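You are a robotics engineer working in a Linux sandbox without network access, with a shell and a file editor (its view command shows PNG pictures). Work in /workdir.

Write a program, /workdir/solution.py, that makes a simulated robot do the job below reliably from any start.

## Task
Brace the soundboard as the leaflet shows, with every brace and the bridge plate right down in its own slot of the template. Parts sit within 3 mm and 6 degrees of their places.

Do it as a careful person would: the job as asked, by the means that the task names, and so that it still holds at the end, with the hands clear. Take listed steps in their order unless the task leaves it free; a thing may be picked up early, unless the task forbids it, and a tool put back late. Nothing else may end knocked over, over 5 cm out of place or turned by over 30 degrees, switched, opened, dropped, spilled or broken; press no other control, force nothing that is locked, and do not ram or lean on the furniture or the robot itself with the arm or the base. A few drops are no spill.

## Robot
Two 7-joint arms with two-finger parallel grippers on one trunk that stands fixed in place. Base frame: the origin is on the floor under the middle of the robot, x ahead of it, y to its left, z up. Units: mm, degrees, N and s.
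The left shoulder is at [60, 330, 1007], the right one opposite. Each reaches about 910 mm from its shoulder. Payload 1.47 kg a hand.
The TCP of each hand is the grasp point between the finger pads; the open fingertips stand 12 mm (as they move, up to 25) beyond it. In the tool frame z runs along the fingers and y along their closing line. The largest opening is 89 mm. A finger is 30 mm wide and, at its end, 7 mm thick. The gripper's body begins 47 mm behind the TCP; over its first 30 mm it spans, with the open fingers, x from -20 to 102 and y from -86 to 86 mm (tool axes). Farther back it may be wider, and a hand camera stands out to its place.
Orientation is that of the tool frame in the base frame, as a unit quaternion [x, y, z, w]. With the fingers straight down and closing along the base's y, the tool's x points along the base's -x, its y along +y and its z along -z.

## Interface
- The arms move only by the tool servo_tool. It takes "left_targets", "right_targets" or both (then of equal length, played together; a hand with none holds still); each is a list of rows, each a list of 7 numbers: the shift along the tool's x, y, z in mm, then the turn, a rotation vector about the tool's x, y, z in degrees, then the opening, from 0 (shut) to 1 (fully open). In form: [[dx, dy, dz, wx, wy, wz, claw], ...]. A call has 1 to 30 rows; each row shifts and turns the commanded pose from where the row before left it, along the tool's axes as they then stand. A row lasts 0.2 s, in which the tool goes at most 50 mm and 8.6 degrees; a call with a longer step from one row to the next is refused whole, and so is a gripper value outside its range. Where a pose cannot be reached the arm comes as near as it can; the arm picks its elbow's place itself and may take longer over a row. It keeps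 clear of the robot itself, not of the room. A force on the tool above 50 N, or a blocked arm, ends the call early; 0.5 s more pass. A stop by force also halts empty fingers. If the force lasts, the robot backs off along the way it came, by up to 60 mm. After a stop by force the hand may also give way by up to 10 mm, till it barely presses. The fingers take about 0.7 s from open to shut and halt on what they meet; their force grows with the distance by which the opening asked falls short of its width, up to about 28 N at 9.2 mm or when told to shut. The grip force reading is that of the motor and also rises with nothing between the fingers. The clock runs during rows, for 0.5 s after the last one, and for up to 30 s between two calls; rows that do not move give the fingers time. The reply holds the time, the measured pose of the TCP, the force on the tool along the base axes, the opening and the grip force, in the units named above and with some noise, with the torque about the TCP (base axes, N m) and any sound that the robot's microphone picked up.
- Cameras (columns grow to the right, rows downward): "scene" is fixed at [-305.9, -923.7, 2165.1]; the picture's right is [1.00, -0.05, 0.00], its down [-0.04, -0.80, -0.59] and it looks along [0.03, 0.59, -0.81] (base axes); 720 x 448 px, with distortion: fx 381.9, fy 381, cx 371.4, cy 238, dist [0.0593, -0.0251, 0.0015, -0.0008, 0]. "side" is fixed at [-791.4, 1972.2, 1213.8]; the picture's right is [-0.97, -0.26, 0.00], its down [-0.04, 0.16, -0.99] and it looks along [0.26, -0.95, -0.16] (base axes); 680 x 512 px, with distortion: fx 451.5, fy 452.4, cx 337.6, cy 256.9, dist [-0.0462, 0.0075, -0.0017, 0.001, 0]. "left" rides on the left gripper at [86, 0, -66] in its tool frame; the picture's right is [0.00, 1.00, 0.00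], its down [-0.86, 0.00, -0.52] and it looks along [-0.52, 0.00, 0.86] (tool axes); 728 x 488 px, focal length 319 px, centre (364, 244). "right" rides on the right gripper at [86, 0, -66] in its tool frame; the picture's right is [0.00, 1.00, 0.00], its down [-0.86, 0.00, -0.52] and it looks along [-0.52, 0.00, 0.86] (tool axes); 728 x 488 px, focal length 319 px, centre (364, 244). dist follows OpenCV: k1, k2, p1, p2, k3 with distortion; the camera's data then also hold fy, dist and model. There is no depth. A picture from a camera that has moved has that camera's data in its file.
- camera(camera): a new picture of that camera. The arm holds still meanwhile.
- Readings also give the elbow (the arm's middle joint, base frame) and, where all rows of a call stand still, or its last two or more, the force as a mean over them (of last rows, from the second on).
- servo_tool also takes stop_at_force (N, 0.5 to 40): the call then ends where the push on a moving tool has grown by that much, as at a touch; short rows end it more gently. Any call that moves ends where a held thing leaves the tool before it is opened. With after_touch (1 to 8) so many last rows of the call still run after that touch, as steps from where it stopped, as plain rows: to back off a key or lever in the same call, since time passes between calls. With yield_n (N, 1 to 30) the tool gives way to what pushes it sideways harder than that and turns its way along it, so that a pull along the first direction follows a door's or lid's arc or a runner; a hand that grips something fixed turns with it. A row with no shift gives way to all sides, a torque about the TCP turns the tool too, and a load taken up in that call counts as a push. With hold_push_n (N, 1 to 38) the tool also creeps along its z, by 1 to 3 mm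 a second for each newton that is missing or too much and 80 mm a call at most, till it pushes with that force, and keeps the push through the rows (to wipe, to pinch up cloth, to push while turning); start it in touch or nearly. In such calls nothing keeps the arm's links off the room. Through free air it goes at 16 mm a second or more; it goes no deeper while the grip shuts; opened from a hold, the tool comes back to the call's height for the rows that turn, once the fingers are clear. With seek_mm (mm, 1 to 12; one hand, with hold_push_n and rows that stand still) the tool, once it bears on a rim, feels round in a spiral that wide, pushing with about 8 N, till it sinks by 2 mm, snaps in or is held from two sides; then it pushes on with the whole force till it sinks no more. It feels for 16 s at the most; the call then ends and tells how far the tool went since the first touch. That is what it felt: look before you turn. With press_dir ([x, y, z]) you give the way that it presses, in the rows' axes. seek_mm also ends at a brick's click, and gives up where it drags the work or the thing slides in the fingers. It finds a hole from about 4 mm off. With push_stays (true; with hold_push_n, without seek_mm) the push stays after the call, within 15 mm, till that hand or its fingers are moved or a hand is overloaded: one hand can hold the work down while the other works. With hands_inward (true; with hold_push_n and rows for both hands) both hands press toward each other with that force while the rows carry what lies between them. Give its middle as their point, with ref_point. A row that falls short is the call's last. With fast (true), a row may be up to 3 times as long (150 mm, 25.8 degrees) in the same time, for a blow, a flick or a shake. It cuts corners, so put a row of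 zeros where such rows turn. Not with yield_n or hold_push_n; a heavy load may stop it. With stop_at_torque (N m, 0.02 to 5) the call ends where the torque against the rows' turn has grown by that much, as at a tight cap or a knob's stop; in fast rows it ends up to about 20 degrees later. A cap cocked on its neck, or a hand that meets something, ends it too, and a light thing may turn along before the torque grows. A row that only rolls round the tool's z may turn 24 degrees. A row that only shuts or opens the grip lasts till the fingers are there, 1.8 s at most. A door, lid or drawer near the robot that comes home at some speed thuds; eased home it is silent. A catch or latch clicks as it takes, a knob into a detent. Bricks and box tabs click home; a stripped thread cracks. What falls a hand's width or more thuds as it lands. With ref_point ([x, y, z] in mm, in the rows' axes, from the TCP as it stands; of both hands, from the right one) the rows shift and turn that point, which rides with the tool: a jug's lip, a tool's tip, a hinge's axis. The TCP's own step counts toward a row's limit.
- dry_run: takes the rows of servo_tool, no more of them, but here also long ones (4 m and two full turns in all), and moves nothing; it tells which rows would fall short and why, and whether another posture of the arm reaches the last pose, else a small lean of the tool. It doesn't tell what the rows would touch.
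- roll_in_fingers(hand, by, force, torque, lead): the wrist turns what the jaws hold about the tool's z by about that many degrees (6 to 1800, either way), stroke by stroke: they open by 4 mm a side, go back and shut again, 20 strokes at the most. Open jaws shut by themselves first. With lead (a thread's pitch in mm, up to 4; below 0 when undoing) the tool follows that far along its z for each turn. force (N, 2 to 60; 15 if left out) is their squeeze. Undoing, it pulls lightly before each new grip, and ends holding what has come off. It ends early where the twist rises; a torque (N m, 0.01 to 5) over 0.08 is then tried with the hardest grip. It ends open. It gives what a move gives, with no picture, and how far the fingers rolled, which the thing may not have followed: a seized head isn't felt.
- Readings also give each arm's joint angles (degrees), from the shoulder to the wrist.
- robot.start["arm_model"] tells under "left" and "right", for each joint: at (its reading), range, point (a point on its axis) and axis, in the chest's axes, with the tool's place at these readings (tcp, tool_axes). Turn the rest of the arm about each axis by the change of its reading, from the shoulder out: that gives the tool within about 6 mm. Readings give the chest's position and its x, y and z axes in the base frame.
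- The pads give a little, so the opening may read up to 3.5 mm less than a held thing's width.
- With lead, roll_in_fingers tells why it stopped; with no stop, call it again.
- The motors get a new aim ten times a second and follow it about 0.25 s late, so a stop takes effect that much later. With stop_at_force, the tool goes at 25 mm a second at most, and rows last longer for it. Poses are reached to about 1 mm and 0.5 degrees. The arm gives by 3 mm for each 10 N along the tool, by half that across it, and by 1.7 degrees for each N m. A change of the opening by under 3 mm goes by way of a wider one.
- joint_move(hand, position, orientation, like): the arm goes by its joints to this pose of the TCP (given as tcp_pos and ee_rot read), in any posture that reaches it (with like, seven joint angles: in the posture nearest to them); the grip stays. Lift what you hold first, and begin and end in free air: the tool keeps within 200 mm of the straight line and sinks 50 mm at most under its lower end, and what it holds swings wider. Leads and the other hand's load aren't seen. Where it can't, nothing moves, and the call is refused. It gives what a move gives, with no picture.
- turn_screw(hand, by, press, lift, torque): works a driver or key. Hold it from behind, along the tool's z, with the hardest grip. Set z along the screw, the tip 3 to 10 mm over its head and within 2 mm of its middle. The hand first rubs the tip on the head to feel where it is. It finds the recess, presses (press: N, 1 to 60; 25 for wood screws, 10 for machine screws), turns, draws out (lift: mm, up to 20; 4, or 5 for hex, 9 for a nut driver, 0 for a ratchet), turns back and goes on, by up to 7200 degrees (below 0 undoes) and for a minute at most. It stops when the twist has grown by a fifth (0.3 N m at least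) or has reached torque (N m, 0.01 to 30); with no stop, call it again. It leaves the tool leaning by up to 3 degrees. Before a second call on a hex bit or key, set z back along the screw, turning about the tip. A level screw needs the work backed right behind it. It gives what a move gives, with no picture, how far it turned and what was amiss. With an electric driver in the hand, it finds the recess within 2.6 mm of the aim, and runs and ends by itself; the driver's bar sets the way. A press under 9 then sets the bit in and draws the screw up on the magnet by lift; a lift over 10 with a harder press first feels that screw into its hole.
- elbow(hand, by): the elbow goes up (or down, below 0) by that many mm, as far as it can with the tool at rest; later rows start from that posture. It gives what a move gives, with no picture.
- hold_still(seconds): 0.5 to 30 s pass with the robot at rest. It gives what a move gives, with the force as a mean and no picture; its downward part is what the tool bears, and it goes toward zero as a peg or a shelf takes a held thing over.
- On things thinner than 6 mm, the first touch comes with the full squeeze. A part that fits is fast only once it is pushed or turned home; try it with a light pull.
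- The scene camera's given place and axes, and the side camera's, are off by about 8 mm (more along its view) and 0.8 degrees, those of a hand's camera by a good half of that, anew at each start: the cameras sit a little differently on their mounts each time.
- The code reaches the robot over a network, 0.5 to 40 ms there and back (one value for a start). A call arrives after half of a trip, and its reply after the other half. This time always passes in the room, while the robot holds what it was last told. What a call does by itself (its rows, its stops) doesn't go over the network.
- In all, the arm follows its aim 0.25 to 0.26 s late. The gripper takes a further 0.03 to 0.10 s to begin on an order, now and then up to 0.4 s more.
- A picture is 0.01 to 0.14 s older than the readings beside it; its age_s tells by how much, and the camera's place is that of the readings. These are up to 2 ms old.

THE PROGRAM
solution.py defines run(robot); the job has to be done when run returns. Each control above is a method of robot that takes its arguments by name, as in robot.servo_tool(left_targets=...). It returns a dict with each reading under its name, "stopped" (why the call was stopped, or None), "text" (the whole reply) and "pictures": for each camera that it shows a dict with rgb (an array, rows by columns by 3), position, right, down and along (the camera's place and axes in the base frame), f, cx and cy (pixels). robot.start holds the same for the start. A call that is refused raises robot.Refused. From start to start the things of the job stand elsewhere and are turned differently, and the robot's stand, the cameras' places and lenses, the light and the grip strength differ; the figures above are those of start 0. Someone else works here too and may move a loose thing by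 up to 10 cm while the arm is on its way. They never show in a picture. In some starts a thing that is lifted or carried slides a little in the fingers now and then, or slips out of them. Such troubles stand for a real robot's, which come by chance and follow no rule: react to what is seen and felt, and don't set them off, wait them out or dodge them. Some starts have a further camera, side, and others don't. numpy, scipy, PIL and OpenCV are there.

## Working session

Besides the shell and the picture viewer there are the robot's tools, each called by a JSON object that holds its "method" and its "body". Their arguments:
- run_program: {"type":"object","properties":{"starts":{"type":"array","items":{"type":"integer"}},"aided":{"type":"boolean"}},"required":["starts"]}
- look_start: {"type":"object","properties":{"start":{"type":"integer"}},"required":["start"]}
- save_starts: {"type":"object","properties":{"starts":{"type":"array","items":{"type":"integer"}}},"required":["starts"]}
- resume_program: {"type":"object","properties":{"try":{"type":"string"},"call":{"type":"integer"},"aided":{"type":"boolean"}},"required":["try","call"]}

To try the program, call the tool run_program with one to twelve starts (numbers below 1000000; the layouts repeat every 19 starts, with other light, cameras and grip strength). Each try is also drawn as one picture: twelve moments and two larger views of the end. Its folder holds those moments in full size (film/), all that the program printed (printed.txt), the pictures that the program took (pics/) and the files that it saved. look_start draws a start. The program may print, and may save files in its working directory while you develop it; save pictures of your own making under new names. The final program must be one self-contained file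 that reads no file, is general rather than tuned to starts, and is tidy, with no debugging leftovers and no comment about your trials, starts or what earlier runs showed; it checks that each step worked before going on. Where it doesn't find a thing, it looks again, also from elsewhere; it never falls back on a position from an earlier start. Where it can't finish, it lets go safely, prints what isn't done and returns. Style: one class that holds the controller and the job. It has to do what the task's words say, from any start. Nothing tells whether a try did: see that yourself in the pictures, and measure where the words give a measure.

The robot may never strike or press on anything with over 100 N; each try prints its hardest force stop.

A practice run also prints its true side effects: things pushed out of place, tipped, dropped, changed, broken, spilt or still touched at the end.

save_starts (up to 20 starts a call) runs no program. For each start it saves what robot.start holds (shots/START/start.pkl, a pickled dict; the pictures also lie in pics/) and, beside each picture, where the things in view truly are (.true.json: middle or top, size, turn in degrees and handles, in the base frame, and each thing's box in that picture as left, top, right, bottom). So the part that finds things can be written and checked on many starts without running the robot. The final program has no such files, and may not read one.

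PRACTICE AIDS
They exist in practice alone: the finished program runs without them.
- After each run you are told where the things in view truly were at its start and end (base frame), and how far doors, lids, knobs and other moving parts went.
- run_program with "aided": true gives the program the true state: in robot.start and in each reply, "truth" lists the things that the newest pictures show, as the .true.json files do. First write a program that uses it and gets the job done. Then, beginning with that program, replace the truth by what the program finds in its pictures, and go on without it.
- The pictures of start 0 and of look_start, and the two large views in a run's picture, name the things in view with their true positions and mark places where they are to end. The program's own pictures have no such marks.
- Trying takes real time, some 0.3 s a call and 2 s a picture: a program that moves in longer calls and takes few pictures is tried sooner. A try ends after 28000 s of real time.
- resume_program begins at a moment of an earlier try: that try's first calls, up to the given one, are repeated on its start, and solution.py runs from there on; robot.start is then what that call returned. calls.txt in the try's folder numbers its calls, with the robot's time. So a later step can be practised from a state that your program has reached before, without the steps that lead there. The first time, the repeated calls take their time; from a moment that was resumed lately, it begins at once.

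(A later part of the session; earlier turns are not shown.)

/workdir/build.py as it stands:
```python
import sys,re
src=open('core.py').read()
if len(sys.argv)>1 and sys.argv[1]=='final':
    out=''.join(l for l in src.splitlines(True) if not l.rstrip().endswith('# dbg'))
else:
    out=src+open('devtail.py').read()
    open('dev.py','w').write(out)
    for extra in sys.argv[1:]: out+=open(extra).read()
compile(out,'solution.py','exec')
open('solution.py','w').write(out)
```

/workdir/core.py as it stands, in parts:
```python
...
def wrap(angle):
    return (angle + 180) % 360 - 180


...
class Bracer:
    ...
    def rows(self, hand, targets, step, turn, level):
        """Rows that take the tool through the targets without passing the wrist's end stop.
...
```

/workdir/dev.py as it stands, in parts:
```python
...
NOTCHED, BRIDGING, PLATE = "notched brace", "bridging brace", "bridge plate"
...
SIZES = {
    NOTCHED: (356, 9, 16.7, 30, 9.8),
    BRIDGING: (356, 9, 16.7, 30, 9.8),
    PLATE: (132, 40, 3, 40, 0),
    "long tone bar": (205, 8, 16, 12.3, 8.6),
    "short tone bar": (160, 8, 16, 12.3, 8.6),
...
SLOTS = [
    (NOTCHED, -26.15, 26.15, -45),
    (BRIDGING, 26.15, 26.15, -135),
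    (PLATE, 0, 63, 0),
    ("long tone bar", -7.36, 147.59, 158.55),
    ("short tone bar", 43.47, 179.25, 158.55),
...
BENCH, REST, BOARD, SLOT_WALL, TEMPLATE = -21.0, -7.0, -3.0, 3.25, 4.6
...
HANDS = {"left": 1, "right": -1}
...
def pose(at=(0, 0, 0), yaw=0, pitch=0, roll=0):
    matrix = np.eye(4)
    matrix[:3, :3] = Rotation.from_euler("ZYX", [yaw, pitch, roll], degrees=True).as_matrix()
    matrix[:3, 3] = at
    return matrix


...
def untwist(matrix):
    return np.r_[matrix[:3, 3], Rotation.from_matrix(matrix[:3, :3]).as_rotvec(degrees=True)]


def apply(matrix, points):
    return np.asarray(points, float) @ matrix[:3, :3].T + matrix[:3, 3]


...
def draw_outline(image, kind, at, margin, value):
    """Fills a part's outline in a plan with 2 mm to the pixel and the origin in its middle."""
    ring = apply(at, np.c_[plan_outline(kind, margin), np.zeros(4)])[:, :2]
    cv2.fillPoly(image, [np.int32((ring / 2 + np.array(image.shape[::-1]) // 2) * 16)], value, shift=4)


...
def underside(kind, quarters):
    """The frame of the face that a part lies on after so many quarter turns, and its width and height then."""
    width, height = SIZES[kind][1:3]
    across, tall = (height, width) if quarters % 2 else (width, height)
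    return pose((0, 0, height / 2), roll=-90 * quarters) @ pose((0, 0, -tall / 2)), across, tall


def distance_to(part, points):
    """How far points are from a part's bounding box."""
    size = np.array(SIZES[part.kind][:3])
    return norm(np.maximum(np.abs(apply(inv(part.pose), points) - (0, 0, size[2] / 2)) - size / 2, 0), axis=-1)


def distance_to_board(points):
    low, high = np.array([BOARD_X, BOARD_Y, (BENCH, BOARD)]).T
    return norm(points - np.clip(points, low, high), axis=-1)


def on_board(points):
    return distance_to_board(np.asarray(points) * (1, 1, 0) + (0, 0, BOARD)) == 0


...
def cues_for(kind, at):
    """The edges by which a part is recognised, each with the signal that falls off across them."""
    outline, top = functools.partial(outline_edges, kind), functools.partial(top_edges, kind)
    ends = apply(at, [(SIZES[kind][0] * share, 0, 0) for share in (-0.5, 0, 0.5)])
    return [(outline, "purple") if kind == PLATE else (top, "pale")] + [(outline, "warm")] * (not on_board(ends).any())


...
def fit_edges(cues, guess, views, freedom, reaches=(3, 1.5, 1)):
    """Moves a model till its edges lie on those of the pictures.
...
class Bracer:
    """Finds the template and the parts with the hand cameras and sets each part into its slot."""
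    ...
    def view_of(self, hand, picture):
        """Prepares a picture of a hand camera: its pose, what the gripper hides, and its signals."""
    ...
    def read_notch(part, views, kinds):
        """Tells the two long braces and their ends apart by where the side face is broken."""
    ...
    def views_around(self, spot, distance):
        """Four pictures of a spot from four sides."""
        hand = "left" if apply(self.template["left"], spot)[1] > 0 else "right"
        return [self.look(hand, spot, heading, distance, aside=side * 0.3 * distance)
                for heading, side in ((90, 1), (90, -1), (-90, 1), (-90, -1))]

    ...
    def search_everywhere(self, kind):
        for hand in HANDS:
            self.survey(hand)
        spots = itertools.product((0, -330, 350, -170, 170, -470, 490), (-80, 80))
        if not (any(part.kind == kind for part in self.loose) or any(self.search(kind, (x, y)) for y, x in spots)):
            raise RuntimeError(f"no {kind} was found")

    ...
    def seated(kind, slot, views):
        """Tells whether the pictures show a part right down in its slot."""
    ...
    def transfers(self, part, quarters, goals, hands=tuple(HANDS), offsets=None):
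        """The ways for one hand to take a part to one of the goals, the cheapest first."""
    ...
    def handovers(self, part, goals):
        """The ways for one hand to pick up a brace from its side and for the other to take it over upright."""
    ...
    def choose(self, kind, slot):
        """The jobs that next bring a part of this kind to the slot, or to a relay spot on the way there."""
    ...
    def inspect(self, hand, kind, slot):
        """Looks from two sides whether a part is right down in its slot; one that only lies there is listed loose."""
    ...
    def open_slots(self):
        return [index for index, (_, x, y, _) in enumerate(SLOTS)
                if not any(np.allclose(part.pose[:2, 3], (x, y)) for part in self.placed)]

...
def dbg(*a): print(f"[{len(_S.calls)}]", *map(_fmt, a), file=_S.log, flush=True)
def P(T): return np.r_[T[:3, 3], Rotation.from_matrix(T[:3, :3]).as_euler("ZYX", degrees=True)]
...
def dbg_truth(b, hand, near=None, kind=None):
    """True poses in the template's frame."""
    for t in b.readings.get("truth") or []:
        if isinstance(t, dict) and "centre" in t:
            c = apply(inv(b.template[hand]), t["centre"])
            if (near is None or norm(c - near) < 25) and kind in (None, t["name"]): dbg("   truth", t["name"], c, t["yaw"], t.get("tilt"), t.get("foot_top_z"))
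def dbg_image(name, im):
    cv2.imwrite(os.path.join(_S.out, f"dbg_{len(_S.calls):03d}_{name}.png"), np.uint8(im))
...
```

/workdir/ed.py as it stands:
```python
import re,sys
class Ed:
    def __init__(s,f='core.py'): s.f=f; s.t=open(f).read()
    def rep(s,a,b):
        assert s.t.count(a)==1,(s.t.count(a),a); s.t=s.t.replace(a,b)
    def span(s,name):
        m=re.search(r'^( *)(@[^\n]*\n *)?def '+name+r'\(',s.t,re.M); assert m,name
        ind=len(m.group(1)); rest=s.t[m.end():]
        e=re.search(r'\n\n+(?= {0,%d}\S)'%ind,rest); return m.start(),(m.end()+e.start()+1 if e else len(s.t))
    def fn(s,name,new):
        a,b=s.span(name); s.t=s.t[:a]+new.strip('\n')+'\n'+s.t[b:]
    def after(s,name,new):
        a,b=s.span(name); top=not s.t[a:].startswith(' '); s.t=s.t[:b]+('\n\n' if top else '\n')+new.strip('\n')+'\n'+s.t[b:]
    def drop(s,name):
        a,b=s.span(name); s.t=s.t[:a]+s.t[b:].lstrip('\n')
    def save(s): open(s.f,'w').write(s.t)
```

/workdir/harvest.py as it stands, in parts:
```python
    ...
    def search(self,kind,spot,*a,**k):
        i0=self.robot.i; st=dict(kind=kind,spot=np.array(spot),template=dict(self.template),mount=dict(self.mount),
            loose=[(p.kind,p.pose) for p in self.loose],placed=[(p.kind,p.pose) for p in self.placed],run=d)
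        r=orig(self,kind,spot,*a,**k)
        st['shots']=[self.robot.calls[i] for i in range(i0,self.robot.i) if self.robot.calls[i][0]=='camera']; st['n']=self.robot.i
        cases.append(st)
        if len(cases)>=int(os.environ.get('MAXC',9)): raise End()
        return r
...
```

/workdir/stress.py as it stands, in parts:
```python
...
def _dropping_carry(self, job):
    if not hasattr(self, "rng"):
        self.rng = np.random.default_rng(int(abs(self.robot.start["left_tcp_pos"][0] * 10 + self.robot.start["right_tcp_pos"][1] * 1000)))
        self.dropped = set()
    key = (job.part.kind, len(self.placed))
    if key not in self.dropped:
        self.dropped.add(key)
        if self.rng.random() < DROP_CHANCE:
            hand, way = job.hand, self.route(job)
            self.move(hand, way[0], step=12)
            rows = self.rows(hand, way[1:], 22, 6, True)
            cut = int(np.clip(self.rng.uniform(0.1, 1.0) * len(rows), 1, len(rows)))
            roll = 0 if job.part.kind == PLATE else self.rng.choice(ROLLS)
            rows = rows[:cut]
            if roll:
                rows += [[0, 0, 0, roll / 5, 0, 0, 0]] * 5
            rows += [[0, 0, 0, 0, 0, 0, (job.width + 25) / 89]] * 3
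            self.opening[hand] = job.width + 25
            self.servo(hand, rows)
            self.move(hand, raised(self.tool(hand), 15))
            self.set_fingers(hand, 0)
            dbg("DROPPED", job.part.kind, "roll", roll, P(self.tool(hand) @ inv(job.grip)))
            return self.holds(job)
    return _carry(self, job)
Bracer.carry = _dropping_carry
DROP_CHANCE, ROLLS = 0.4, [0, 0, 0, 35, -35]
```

```bash
cd /workdir && cat > e5.py <<'E'
from ed import Ed
e=Ed()
e.fn('best_matches','''
def best_matches(plan, kind, count):
    """The places where a plan, with 2 mm to the pixel, looks most like a part: column, row and yaw."""
    yaws = np.arange(0, 360, 6) if kind == PLATE else np.arange(0, 180, 2)
    scores = []
    for yaw in yaws:
        pattern = np.zeros((SIZES[kind][0] // 4 * 2 + 31,) * 2, np.float32)
        for shift, margin, value in ((0, 13, -0.3), (-14, 2, -1.5), (14, 2, -1.5), (0, 5, 0), (0, 0, 1)):
            draw_outline(pattern, kind, pose(yaw=yaw) @ pose((shift, 0, 0)), margin, value)
        scores.append(cv2.filter2D(plan, -1, pattern / pattern.clip(0).sum(), borderType=cv2.BORDER_CONSTANT))
    score, turn = np.max(scores, 0), np.argmax(scores, 0)
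    for _ in range(count):
        _, best, _, (u, v) = cv2.minMaxLoc(score)
        if best > 0.15:
            dbg("match", best, u, v, yaws[turn[v, u]])  # dbg
            yield u, v, yaws[turn[v, u]]
        cv2.circle(score, (u, v), 6 + SIZES[kind][0] // 12, 0, -1)
''')
e.fn('search','''
    def candidates(self, kind, views, spot):
        """Fits a part, in each way that it may lie, to the likeliest places around a spot."""
        length = SIZES[kind][0]
        xs, ys = (middle + np.arange(-150 - length / 2, 150 + length / 2, 2) for middle in spot[:2])
        heights = np.arange(BENCH + 3, 44, 2.5)
        matter = self.matter(kind, views, xs, ys, heights)
        dbg_image("search", matter.max(0) * 255)  # dbg
        layer, row, column = np.nonzero(matter > 0.5)
        points = np.c_[xs[column], ys[row], heights[layer]]
        for u, v, yaw in best_matches(cv2.GaussianBlur(matter.max(0), (0, 0), 1), kind, 6):
            along, across, height = apply(inv(pose((xs[u], ys[v], 0), yaw)), points).T
            member = (np.abs(along) < 0.45 * length) & (np.abs(across) < SIZES[kind][1] / 2 + 4)
            if member.sum() < 20:
                continue
            slope, middle = np.polyfit(along[member], height[member], 1)
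            for quarters, up in itertools.product((0,) if kind == PLATE else range(4), (-2, 3)):
                frame, _, tall = underside(kind, quarters)
                guess = (pose((xs[u], ys[v], middle + up), yaw, -np.degrees(np.arctan(slope)))
                         @ pose((0, 0, -tall)) @ inv(frame))
                fit = fit_edges(cues_for(kind, guess), guess, views, (5, 5, 5, 8, 4, 4), (6, 3, 1.5, 1))
                axis = apply(fit.pose, [(length * share, 0, SIZES[kind][2] / 2) for share in (0, -0.3, 0.3)])
                floor = BOARD if on_board(axis[0]) else BENCH
                taken = any(np.median(distance_to(part, axis)) < 1.5 for part in self.loose + self.placed)
                dbg("   guess", quarters, P(guess), P(fit.pose), fit.support, fit.count, taken)  # dbg
                if axis[0, 2] - tall / 2 > floor - 3 and not taken:
                    yield fit

    def search(self, kind, spot):
        """Looks for a part that lies in any way near a spot, and lists it; tells whether it was found."""
        length = SIZES[kind][0]
        views = self.views_around(np.array([spot[0], spot[1], -5]), 230 + length / 4)
        best = max((fit for fit in self.candidates(kind, views, spot)
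                    if fit.support > (0.6 if kind == PLATE else 0.75) and fit.count > length),
                   key=lambda fit: fit.support * fit.count, default=None)
        dbg_truth(self, views[0].hand, None, kind)  # dbg
        if best is None:
            dbg("NOT FOUND", kind, spot)  # dbg
            return False
        part = Record(kind=kind, pose=best.pose, views=views)
        if kind in (NOTCHED, BRIDGING):
            self.read_notch(part, views, [kind])
        dbg("FOUND", kind, P(part.pose), "centre", apply(part.pose, (0, 0, SIZES[kind][2] / 2)), best.support, best.count, [v.n for v in views])  # dbg
        self.loose.append(part)
        return True
''')
e.save()
E
python3 e5.py; python3 build.py; cat > bench.py <<'E'
import sys,glob,pickle,io,contextlib,cv2,numpy as np,time
import dev; from dev import *
dev.dbg_image=lambda *a:None
def load(f):
    c=pickle.load(open(f,'rb')); b=Bracer.__new__(Bracer); b.template,b.mount=c['template'],c['mount']
    b.loose=[Record(kind=k,pose=p) for k,p in c['loose']]; b.placed=[Record(kind=k,pose=p) for k,p in c['placed']]
    views=[];truth={}
    for n,k,r in c['shots']:
        b.readings=r; h=k['camera']; p=r['pictures'][h]; views.append(b.view_of(h,{**p,'rgb':cv2.imdecode(p['rgb'],1)}))
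        for t in r.get('truth') or []:
            if t['name']==c['kind']: truth[tuple(t['centre'])]=(apply(inv(b.template[h]),t['centre']),t['tilt'])
    known=[apply(p.pose,(0,0,SIZES[p.kind][2]/2)) for p in b.loose+b.placed if p.kind==c['kind']]
    truth=[t for t in truth.values() if all(norm(t[0]-k)>4 for k in known)]
    return b,c,views,truth
if __name__=='__main__':
  fs=sorted(glob.glob('cases/*.pkl'))
  for f in fs[int(sys.argv[1])::int(sys.argv[2])]:
    b,c,views,truth=load(f); kind=c['kind']; L=SIZES[kind][0]; t0=time.time()
    with contextlib.redirect_stdout(io.StringIO()): fits=list(b.candidates(kind,views,c['spot']))
    for x in fits: x.err=min([norm(apply(x.pose,(0,0,SIZES[kind][2]/2))-t[0]) for t in truth],default=99)
    key=lambda x:x.support*x.count
    good=max([x for x in fits if x.err<2.6],key=key,default=None); bad=max([x for x in fits if x.err>=2.6 and x.support>0.6],key=key,default=None)
    s=lambda x:'-' if x is None else f'sup {x.support:.2f} n/L {x.count/L:.2f} err {x.err:.1f} roll {P(x.pose)[5]:.0f}'
    print(f[6:-4],kind[:8],'truth',[(np.round(t[0]).astype(int).tolist(),t[1]) for t in truth],'| good',s(good),'| bad',s(bad),f'{time.time()-t0:.0f}s',flush=True)
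E
(python3 bench.py 0 2 > b0.txt & python3 bench.py 1 2 > b1.txt; wait); sort b0.txt b1.txt
```

```text
Traceback (most recent call last):
  File "/workdir/bench.py", line 18, in <module>
    b,c,views,truth=load(f); kind=c['kind']; L=SIZES[kind][0]; t0=time.time()
                    ~~~~^^^
  File "/workdir/bench.py", line 9, in load
    b.readings=r; h=k['camera']; p=r['pictures'][h]; views.append(b.view_of(h,{**p,'rgb':cv2.imdecode(p['rgb'],1)}))
                                                                  ~~~~~~~~~^^^^^^^^^^^^^^^^^^^^^^^^^^^^^^^^^^^^^^^^
  File "/workdir/dev.py", line 525, in view_of
    measured=self.measured(hand), camera=self.tool(hand) @ self.mount[hand],
             ~~~~~~~~~~~~~^^^^^^
  File "/workdir/dev.py", line 387, in measured
    matrix[:3, :3] = Rotation.from_quat(self.readings[hand + "_ee_rot"]).as_matrix()
                                        ~~~~~~~~~~~~~^^^^^^^^^^^^^^^^^^
KeyError: 'right_ee_rot'
Traceback (most recent call last):
  File "/workdir/bench.py", line 18, in <module>
    b,c,views,truth=load(f); kind=c['kind']; L=SIZES[kind][0]; t0=time.time()
                    ~~~~^^^
  File "/workdir/bench.py", line 9, in load
    b.readings=r; h=k['camera']; p=r['pictures'][h]; views.append(b.view_of(h,{**p,'rgb':cv2.imdecode(p['rgb'],1)}))
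                                                                  ~~~~~~~~~^^^^^^^^^^^^^^^^^^^^^^^^^^^^^^^^^^^^^^^^
  File "/workdir/dev.py", line 525, in view_of
    measured=self.measured(hand), camera=self.tool(hand) @ self.mount[hand],
             ~~~~~~~~~~~~~^^^^^^
  File "/workdir/dev.py", line 387, in measured
    matrix[:3, :3] = Rotation.from_quat(self.readings[hand + "_ee_rot"]).as_matrix()
                                        ~~~~~~~~~~~~~^^^^^^^^^^^^^^^^^^
KeyError: 'right_ee_rot'
```

```bash
cd /workdir && python3 - <<'E'
import glob,pickle
recs={}
for f in sorted(glob.glob('cases/*.pkl')):
    c=pickle.load(open(f,'rb'))
    if c['run'] not in recs: recs={c['run']:pickle.load(open(c['run']+'/rec.pkl','rb'))[1]}
    calls=recs[c['run']]; idx=[i for i in range(c['n']) if calls[i][0]=='camera'][-4:]
    c['shots']=[(calls[i][0],calls[i][1],{**calls[i-1][2],**calls[i][2]}) for i in idx]
    pickle.dump(c,open(f,'wb'))
E
sed -i "s/st\['shots'\]=\[self.robot.calls\[i\] for/st['shots']=[(*self.robot.calls[i][:2],{**self.robot.calls[i-1][2],**self.robot.calls[i][2]}) for/" harvest.py
(python3 bench.py 0 2 > b0.txt & python3 bench.py 1 2 > b1.txt; wait); sort b0.txt b1.txt
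```

```text
008_start13_128 bridge p truth [([34, -451, -6], 0)] | good sup 0.81 n/L 2.52 err 1.0 roll 3 | bad - 7s
008_start15_114 bridging truth [([27, 26, 8], 0)] | good sup 0.97 n/L 2.63 err 0.7 roll -0 | bad sup 0.82 n/L 2.08 err 51.0 roll -0 20s
008_start15_154 bridging truth [([27, 26, 8], 0)] | good sup 0.99 n/L 2.49 err 0.7 roll -2 | bad sup 0.85 n/L 2.02 err 39.2 roll -4 19s
008_start2_400 notched  truth [([-26, 26, 13], 0)] | good sup 0.96 n/L 2.61 err 0.6 roll 0 | bad sup 0.98 n/L 2.63 err 53.6 roll 1 20s
008_start2_412 bridging truth [([27, 26, 12], 1)] | good sup 0.92 n/L 2.51 err 0.8 roll -0 | bad sup 0.85 n/L 1.95 err 3.7 roll 180 21s
008_start2_472 bridging truth [([26, 26, 10], 0)] | good sup 0.99 n/L 2.48 err 0.8 roll -0 | bad sup 0.78 n/L 2.07 err 40.2 roll -0 21s
008_start5_129 bridge p truth [([37, -437, -20], 0)] | good sup 0.79 n/L 2.43 err 0.3 roll 1 | bad - 8s
008_start5_148 bridge p truth [([37, -437, -20], 0)] | good sup 0.87 n/L 2.72 err 0.7 roll -1 | bad - 7s
008_start5_167 bridge p truth [([37, -437, -20], 0)] | good sup 0.80 n/L 2.51 err 0.7 roll -1 | bad - 8s
009_start10_118 bridging truth [([-22, -177, 13], 0)] | good sup 1.00 n/L 2.60 err 1.2 roll -1 | bad sup 0.90 n/L 2.25 err 30.7 roll -2 21s
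009_start10_174 bridge p truth [([-31, -217, 8], 4)] | good sup 0.90 n/L 2.80 err 0.6 roll 5 | bad - 6s
009_start10_305 finger b truth [([-96, -35, 9], 90)] | good sup 1.00 n/L 2.96 err 0.4 roll 89 | bad sup 0.89 n/L 1.30 err 186.3 roll 160 10s
009_start10_384 wide bra truth [([-37, 16, 23], 8)] | good sup 0.98 n/L 2.72 err 0.2 roll 3 | bad sup 0.73 n/L 2.01 err 47.5 roll -177 19s
009_start10_495 stub bra truth [([65, -130, 9], 90)] | good sup 1.00 n/L 3.20 err 0.5 roll 91 | bad sup 0.83 n/L 1.10 err 211.0 roll 176 9s
009_start11_086 notched  truth [([-20, 225, 8], 90)] | good sup 0.96 n/L 2.41 err 0.5 roll 90 | bad sup 0.77 n/L 1.94 err 46.2 roll -91 19s
009_start11_174 bridge p truth [([-29, -322, -20], 0)] | good sup 0.75 n/L 2.33 err 0.8 roll 0 | bad - 7s
009_start11_207 bridge p truth [([-28, -309, -20], 0)] | good sup 0.71 n/L 2.21 err 0.7 roll 1 | bad - 6s
009_start11_302 short to truth [([-59, 401, -17], 90)] | good sup 0.97 n/L 2.73 err 0.4 roll -92 | bad sup 0.70 n/L 1.96 err 31.7 roll -92 15s
009_start11_426 finger b truth [([-106, -129, 9], 90)] | good sup 0.99 n/L 2.93 err 0.7 roll 90 | bad sup 0.68 n/L 2.01 err 2.8 roll -90 10s
009_start11_475 finger b truth [([-106, -129, 9], 90)] | good sup 0.97 n/L 1.72 err 2.0 roll 89 | bad sup 0.71 n/L 1.24 err 3.4 roll -90 11s
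009_start11_559 bridge p truth [([0, 63, 0], 0)] | good - | bad - 3s
009_start11_571 wide bra truth [([-28, 70, 22], 90)] | good sup 0.99 n/L 2.71 err 0.6 roll -90 | bad sup 0.76 n/L 2.09 err 41.1 roll 91 15s
009_start11_608 bridge p truth [([0, 63, 1], 0)] | good - | bad - 4s
009_start1_171 short to truth [([29, 470, -12], 0)] | good sup 0.98 n/L 2.75 err 1.0 roll 1 | bad sup 0.69 n/L 1.94 err 38.1 roll -178 15s
009_start1_226 finger b truth [([-42, -162, 6], 68)] | good sup 0.99 n/L 2.95 err 0.9 roll -70 | bad sup 0.78 n/L 1.28 err 141.5 roll 105 13s
009_start1_261 finger b truth [([-42, -162, 6], 68)] | good sup 0.95 n/L 2.81 err 0.6 roll -69 | bad sup 0.76 n/L 1.26 err 141.5 roll 105 12s
009_start6_086 notched  truth [([-19, 205, 13], 0)] | good sup 0.96 n/L 2.62 err 0.6 roll 1 | bad sup 0.76 n/L 2.08 err 40.5 roll -0 17s
009_start6_142 bridging truth [([8, -287, -18], 90)] | good sup 0.89 n/L 2.25 err 1.1 roll -94 | bad sup 0.70 n/L 1.81 err 8.9 roll -10 31s
009_start6_237 long ton truth [([-3, 199, 9], 90)] | good sup 0.98 n/L 2.72 err 1.1 roll -90 | bad sup 0.77 n/L 2.13 err 32.2 roll 90 13s
009_start6_288 short to truth [([14, 519, -13], 0)] | good sup 0.97 n/L 2.71 err 0.6 roll 0 | bad sup 0.69 n/L 1.94 err 30.9 roll 1 16s
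009_start6_373 finger b truth [([-2, -129, 5], 93)] | good sup 0.99 n/L 2.95 err 0.3 roll 94 | bad sup 0.67 n/L 2.00 err 84.1 roll 67 11s
009_start6_473 wide bra truth [([-69, 316, -13], 0)] | good sup 0.92 n/L 2.55 err 0.7 roll 1 | bad sup 0.68 n/L 1.90 err 48.8 roll -179 18s
009_start7_143 bridge p truth [([-15, -132, 5], 0)] | good sup 0.84 n/L 2.61 err 0.8 roll -1 | bad - 6s
009_start7_229 short to truth [([-42, 408, -17], 90)] | good sup 0.98 n/L 2.74 err 0.6 roll 93 | bad sup 0.73 n/L 2.04 err 26.6 roll -92 18s
009_start7_318 finger b truth [([-97, -295, -18], 90)] | good sup 0.97 n/L 2.88 err 1.0 roll -92 | bad sup 0.62 n/L 1.84 err 132.6 roll 74 14s
009_start7_397 finger b truth [([-109, -72, 10], 99)] | good sup 0.84 n/L 2.49 err 0.7 roll -99 | bad sup 0.81 n/L 1.07 err 189.2 roll -93 9s
009_start7_438 finger b truth [([-109, -72, 11], 99)] | good sup 0.97 n/L 2.88 err 0.6 roll -99 | bad sup 0.94 n/L 1.27 err 91.9 roll -161 10s
009_start7_542 stub bra truth [([101, 5, 13], 0)] | good sup 0.94 n/L 3.08 err 0.8 roll 0 | bad sup 0.61 n/L 1.18 err 9.8 roll -125 9s
```

```bash
cd /workdir && cat > e6.py <<'E'
from ed import Ed
e=Ed()
e.fn('quarter_turns','''
def roll_of(at):
    return np.degrees(np.arctan2(at[2, 1], at[2, 2]))


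def quarter_turns(at):
    """By how many quarter turns about its length a part is off upright."""
    return round(roll_of(at) / 90) % 4


def squared(kind, at):
    """A brace's pose once upright fingers have squeezed it: rolled about its middle till a face is level."""
    middle = pose((0, 0, SIZES[kind][2] / 2))
    return at if kind == PLATE else at @ middle @ pose(roll=90 * quarter_turns(at) - roll_of(at)) @ inv(middle)
''')
e.fn('refine','''
    @staticmethod
    def refine(kind, at, views, reach=3):
        """Fits a loose part to pictures, keeping its height and its slope."""
        vertical = np.abs(at[2, :3]) > 0.7
        return fit_edges(cues_for(kind, at), at, views, np.r_[reach * ~vertical, 3 * vertical], (reach, reach / 2, 1.5, 1))
''')
e.rep('''    def read_notch(part, views, kinds):
        """Tells the two long braces and their ends apart by where the side face is broken."""
''','''    def read_notch(at, views, kinds):
        """Tells the two long braces and their ends apart by where the side face is broken; gives kind and pose."""
''')
e.rep("to_camera = inv(view.camera) @ part.pose\n                eye","to_camera = inv(view.camera) @ at\n                eye")
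e.rep('''        part.kind, end = max(scores, key=scores.get)
        part.pose = part.pose @ pose(yaw=0 if end > 0 else 180)
''','''        kind, end = max(scores, key=scores.get)
        return kind, at @ pose(yaw=0 if end > 0 else 180)

    def list_loose(self, kind, seen, views=()):
        self.loose.append(Record(kind=kind, pose=squared(kind, seen), seen=seen, views=list(views)))
''')
e.rep('''                guesses = [Record(kind=PLATE, pose=pose((*centre, REST), yaw + turn) @ pose((0, -2.5, 0))) for turn in (0, 180)]
                fit = max((self.refine(guess, views, 6) for guess in guesses), key=lambda f: f.support)
''','''                guesses = [pose((*centre, REST), yaw + turn) @ pose((0, -2.5, 0)) for turn in (0, 180)]
                fit = max((self.refine(PLATE, guess, views, 6) for guess in guesses), key=lambda f: f.support)
''')
e.rep("self.loose.append(Record(kind=PLATE, pose=fit.pose, views=views))","self.list_loose(PLATE, fit.pose, views)")
e.rep('''                part = Record(kind=kind, pose=pose((*centre, BENCH), yaw), views=views)
                fit = self.refine(part, views, 4)
                part.pose = fit.pose
                if kind == NOTCHED:
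                    self.read_notch(part, views, (NOTCHED, BRIDGING))
                dbg("bar", part.kind, centre, yaw, length, width, P(part.pose), fit.support, fit.count)  # dbg
                if fit.support > 0.65:
                    self.loose.append(part)
''','''                fit = self.refine(kind, pose((*centre, BENCH), yaw), views, 4)
                if kind in X_BRACES:
                    kind, fit.pose = self.read_notch(fit.pose, views, X_BRACES)
                dbg("bar", kind, centre, yaw, length, width, P(fit.pose), fit.support, fit.count)  # dbg
                if fit.support > 0.65:
                    self.list_loose(kind, fit.pose, views)
''')
e.rep('''"bridge plate"
# Length''','''"bridge plate"
X_BRACES = (NOTCHED, BRIDGING)
# Length''')
e.fn('search','''
    def search(self, kind, spot):
        """Looks for a part that lies in any way near a spot, and lists it; tells whether it was found."""
        length = SIZES[kind][0]
        views = self.views_around(np.array([spot[0], spot[1], -5]), 230 + length / 4)
        best = max((fit for fit in self.candidates(kind, views, spot)
                    if fit.support > (0.6 if kind == PLATE else 0.8) and fit.count > 1.5 * length),
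                   key=lambda fit: fit.support * fit.count, default=None)
        dbg_truth(self, views[0].hand, None, kind)  # dbg
        if best is None:
            dbg("NOT FOUND", kind, spot)  # dbg
            return False
        found = kind
        if kind in X_BRACES:
            unknown = set(X_BRACES) - {part.kind for part in self.loose + self.placed} | {kind}
            found, best.pose = self.read_notch(best.pose, views, unknown)
        dbg("FOUND", found, P(best.pose), "centre", apply(best.pose, (0, 0, SIZES[kind][2] / 2)), best.support, best.count, [v.n for v in views])  # dbg
        self.list_loose(found, best.pose, views)
        return found == kind
''')
e.rep('''        """The ways for one hand to pick up a brace from its side and for the other to take it over upright."""
        length, quarters = SIZES[part.kind][0], quarter_turns(part.pose)
        up = 2 - quarters
''','''        """The ways for one hand to pick up a toppled brace and for the other to take it over a quarter turn on."""
        length, quarters = SIZES[part.kind][0], quarter_turns(part.pose)
        up = 1 if quarters < 3 else -1
''')
e.rep('''            held = Record(kind=part.kind, pose=pose(place, yaw + (0 if up == HANDS[giver] else 180), roll=45 * up))
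''','''            yaw += 0 if up == HANDS[giver] else 180
            held = Record(kind=part.kind, pose=pose(place, yaw, roll=90 * quarters - 45 * up))
''')
e.rep("seconds = self.transfers(held, 0, goals,","seconds = self.transfers(held, (quarters - up) % 4, goals,")
e.fn('relay_spots','''
    @staticmethod
    def relay_spots(kind):
        """Flat, free places to lay a part down on its way: the board's margin, or the still empty template."""
        spots = [((-175, -100, BOARD), 90)]
        if kind in X_BRACES:
            spots = [((-40, y, TEMPLATE), 0) for y in (-192, 215)]
        elif SIZES[kind][0] < 100:
            spots += [((-168, -35, BOARD), 90), ((-162, -35, BOARD), 55), ((-162, -35, BOARD), 125)]
        return [pose(at, yaw + turn) for at, yaw in spots for turn in (0, 180)]
''')
e.fn('plans','''
    def plans(self, part, goals):
        """The sequences of jobs that take a part toward the goals; one that is upside down first goes on its side."""
        quarters = quarter_turns(part.pose)
        if quarters == 2:
            goals = [spot @ inv(underside(part.kind, 1)[0]) for spot in self.relay_spots(part.kind)]
        return list(self.handovers(part, goals)) if quarters else [(job,) for job in self.transfers(part, 0, goals)[:1]]
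''')
e.rep("goals = [slot] if kind in (NOTCHED, BRIDGING, PLATE) else","goals = [slot] if kind in (*X_BRACES, PLATE) else")
e.rep('''        fresh = self.refine(part, [view])
        dbg("fresh", view.n, untwist(inv(part.pose) @ fresh.pose), fresh.support, fresh.count)  # dbg
''','''        fresh = self.refine(part.kind, part.seen, [view])
        dbg("fresh", view.n, untwist(inv(part.seen) @ fresh.pose), fresh.support, fresh.count)  # dbg
''')
e.rep("part.pose = self.refine(Record(kind=part.kind, pose=fresh.pose), [view] + part.views).pose","part.pose = squared(part.kind, self.refine(part.kind, fresh.pose, [view] + part.views).pose)")
e.rep("        self.loose.append(Record(kind=kind, pose=fit.pose, views=views))\n","        self.list_loose(kind, fit.pose, views)\n")
e.rep("self.loose.append(Record(kind=kind, pose=left_at, views=[]))","self.list_loose(kind, left_at)")
e.rep('''        elif state == "missing":
            if self.placed and distance_to_board(spot) < 60 + SIZES[kind][0] / 2:
                self.review()
            if not self.search(kind, spot):
                self.search_everywhere(kind)
''','''        elif state == "missing" and not self.search(kind, spot):
            self.search_everywhere(kind)
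''')
e.fn('review','''
    def review(self):
        """Looks over the whole board and strikes off the parts that are not down in their slots.

        While there are loose parts, one of them may hide a placed part; that one then stays listed.
        """
        views = self.views_around(np.array([0.0, 15, 0]), 270)
        for part in [part for part in self.placed if not self.seated(part.kind, part.pose, views)]:
            state = self.inspect(part.hand, part.kind, part.pose)
            if state != "seated":
                self.placed = [other for other in self.placed if other is not part]
            if state == "missing" and not self.search(part.kind, part.pose[:3, 3]) and self.loose:
                self.placed.append(part)
''')
e.rep('''                if not self.open_slots():
                    self.review()
''','''                if not self.open_slots() or (index in self.open_slots() and tries[index] % 4 == 0):
                    self.review()
''')
e.save()
E
python3 e6.py && python3 build.py && cat > plan_test.py <<'E'
import sys,json,pickle,io,contextlib,time,numpy as np
import dev; from dev import *
dev.dbg=lambda *a:None
cross={0:(666,70),1:(616,26),2:(672,-30),3:(622,14),4:(620,-30),5:(682,-76),6:(664,-28),7:(616,76),8:(564,-124),9:(662,26),10:(674,-76),11:(668,-28),12:(674,-132),13:(420,-74),14:(666,-76),15:(678,-86),16:(616,20),17:(616,-128),18:(620,-88)}
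class R: pass
def setup(s):
    r=R(); r.start=pickle.load(open(f'shots/{s}/start.pkl','rb')); b=Bracer(r)
    x,y=cross[s]; T=pose((round((x-20)/50)*50+20,round((y-20)/50)*50+20,761)); b.template={h:T for h in HANDS}
    seen={}
    for cam in ('scene','left','right','side'):
        try: th=json.load(open(f'shots/{s}/pics/000_{cam}.true.json'))['things']
        except FileNotFoundError: continue
        for t in th:
            if t['name'] in SIZES: seen[tuple(t['centre'])]=t
    for t in seen.values():
        k=t['name']; c=apply(inv(T),t['centre']); c[2]=REST if k==PLATE else BENCH
        b.list_loose(k,pose(c,t['yaw']+(90 if k==PLATE else 0)))
    return b
if __name__=='__main__':
  rng=np.random.default_rng(int(sys.argv[3])); shift=float(sys.argv[4])
  for s in range(int(sys.argv[1]),19,int(sys.argv[2])):
    b=setup(s); out=[]; t0=time.time()
    for p in b.loose:
        a=rng.uniform(0,2*np.pi); d=np.array([np.cos(a),np.sin(a),0])*shift
        q=pose(d)@p.pose
        if shift and distance_to_board(apply(q,[(SIZES[p.kind][0]*u,0,10) for u in (-.5,0,.5)])).min()>25: p.pose=q
    for kind,x,y,yaw in SLOTS:
        slot=pose((x,y,0),yaw); w=''
        for _ in range(3):
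            jobs=b.choose(kind,slot)
            if jobs is None: w+='NONE'+str([np.round(p.pose[:2,3]+b.template['left'][:2,3]).tolist() for p in b.loose if p.kind==kind]); break
            j=jobs[0]; b.loose=[p for p in b.loose if p is not j.part]; w+=f'{j.hand[0]}{j.cost:.0f}'
            if norm(j.goal[:3,3]-slot[:3,3])<1: break
            b.list_loose(kind,j.goal); w+='>'
        b.placed.append(Record(kind=kind,pose=slot)); out.append(w)
    print(s,b.template['left'][:2,3],' '.join(out),f'{time.time()-t0:.0f}s',flush=True)
E
(python3 plan_test.py 0 2 0 0 > b0.txt & python3 plan_test.py 1 2 0 0 > b1.txt; wait); sort -n b0.txt b1.txt
```

```text
0 [670.  70.] l0 r32 r26 l0 l1 l10 r0 l7 l26 r0 r16 r1 6s
1 [620.  20.] l0 r23 r6 l0 l1 l13 r0 l7 r0>l5 r0 r1 r1 16s
2 [670. -30.] l0 r17 r8 l0 l0 r15 r0 l17 r0>l11 r0 r8 r6 13s
3 [620.  20.] l0 r23 r6 l3 l1 l5 r0 l7 l28 r0 r1 r1 6s
4 [620. -30.] l19 r13 r0 l0 l0 r9 r0 l14 r22 r0 r1 r1 7s
5 [670. -80.] l17 r13 r3 l0 l3 r13 r0 r23 r28 r0 r6 r7 6s
6 [670. -30.] l0 r17 r12 l0 l1 r15 r0 l17 r1>l11 r0 r8 r6 11s
7 [620.  70.] l0 l29 r14 l0 l0 r25 r0 l2 l14 r0 r2 r8 6s
8 [ 570. -130.] l0 r10 r0 l0 l0 r0 r0 r2 r2 r0 r1 r1 8s
9 [670.  20.] l1 r0>r21 r17 l0 l1 r27 r0 l12 r0>l10 r0 r11 r1 20s
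10 [670. -80.] l3 r13 r2 l0 l2 r12 r0 l38 r28 r0 r4 r6 7s
11 [670. -30.] l0 r19 r8 l1 l0 r25 r0 l17 r0>l11 r0 r8 r8 11s
12 [ 670. -130.] l5 r9 r12 l0 l4 r7 r0 r12 r16 r0 r1 r14 6s
13 [420. -80.] l0 r27 r0 l3 l0 r10 r22 l0 r0 r0 r1 r10 11s
14 [670. -80.] l3 r13 r2 l0 l2 r10 r1 l31 r28 r0 r3 r1 7s
15 [670. -80.] l24 r13 r2 l0 l3 r11 r0 r19 r28 r0 r4 r5 7s
16 [620.  20.] l0 r23 r6 l0 l1 r18 r0 l7 r1>l5 r0 r1 r1 15s
17 [ 620. -130.] l2 r9 r0 l0 l0 r2 r0 l34 r9 r0 r1 r1 7s
18 [620. -80.] l0 r11 r0 l0 l0 r4 r0 r16 r12 r0 r1 r3 8s
```

```bash
cd /workdir && (python3 plan_test.py 0 2 1 100 > b0.txt & python3 plan_test.py 1 2 2 100 > b1.txt; wait); sort -n b0.txt b1.txt
```

```text
0 [670.  70.] l0 r0>l19 r26 l0 l1 l7 r5 l7 l22 r0 r16 r1 11s
1 [620.  20.] l0 r23 r6 l0 l1 l4 r0 l7 r0>l5 r0 r1 r8 14s
2 [670. -30.] l6 r23 r18 l5 l0 l14 r1 l17 r0>l11 r0 r8 r1 15s
3 [620.  20.] l0 r23 r6 l0 l1 l4 r4 l9 l28 r0 r1 r3 7s
4 [620. -30.] l19 r13 r16 l0 l0 r8 r0 r11 r22 r0 r1 r1 7s
5 [670. -80.] l24 r7>r13 r2 l0 l3 r10 r1 r16 r28 r0 r4 r16 10s
6 [670. -30.] l0 r17 r24 l6 l1 r15 r0 l21 r1>l11 r0 r8 r2 12s
7 [620.  70.] l0 l30 r110 l5 l0 r25 r0 l2 r0>l4 r0 r45 r1 20s
8 [ 570. -130.] l0 r10 r0 l0 l0 r0 r0 r2 r3 r4 r10 r1 8s
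9 [670.  20.] l3 r0>r21 r17 l0 l1 r29 r0 l12 r0>l10 r0 r11 r1 17s
10 [670. -80.] l3 r23 r48 l0 l2 r10 r0 r18 r28 r0 r4 r1 7s
11 [670. -30.] l8 r36 r8 l1 l0 r15 r3 r11 r1>l11 r0 r8 r1 11s
12 [ 670. -130.] l5 r9 r12 l7 l4 r7 r0 r12 r16 r0 r1 NONE[[906.0, -541.0]] 9s
13 [420. -80.] l0 r17 r0 l11 l0 r2 r22 l0 r0 r0 r1 r10 6s
14 [670. -80.] l31 r16 r2 l0 l2 r10 r7 r19 r28 r0 r3 r1 7s
15 [670. -80.] l6>r9 r31 r2 l8 l3 r10 r0 l25 r19>l14 r14 r10 r1 14s
16 [620.  20.] l0 r43 r6 l0 l2 l4 r0 l9 l21 r0 r5 r1 6s
17 [ 620. -130.] l2 r9 r46 l0 l0 r2 r0 l33 r9 r0 r1 r1 6s
18 [620. -80.] l3 r11 r0 l7 l0 r4 r3 l24 r12 r0 r1 r1 5s
```

```bash
cd /workdir && python3 - <<'E'
t=open('stress.py').read()
t=t.replace("key = (job.part.kind, len(self.placed))","q = quarter_turns(job.part.pose); lying = abs(wrap(roll_of(job.part.pose) - 90 * q)) < 20\n    key = (job.part.kind, len(self.placed), q % 2)")
t=t.replace("if key not in self.dropped:","if key not in self.dropped and lying:")
t=t.replace("            rows = rows[:cut]\n","            rows = rows[:cut]\n            if q: rows, roll = [], self.rng.choice([-42, 42])\n")
t=t.replace("DROP_CHANCE, ROLLS = 0.4,","DROP_CHANCE, ROLLS = 0.33,")
open('stress.py','w').write(t)
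E
python3 build.py stress.py
```

```text
(no output)
```

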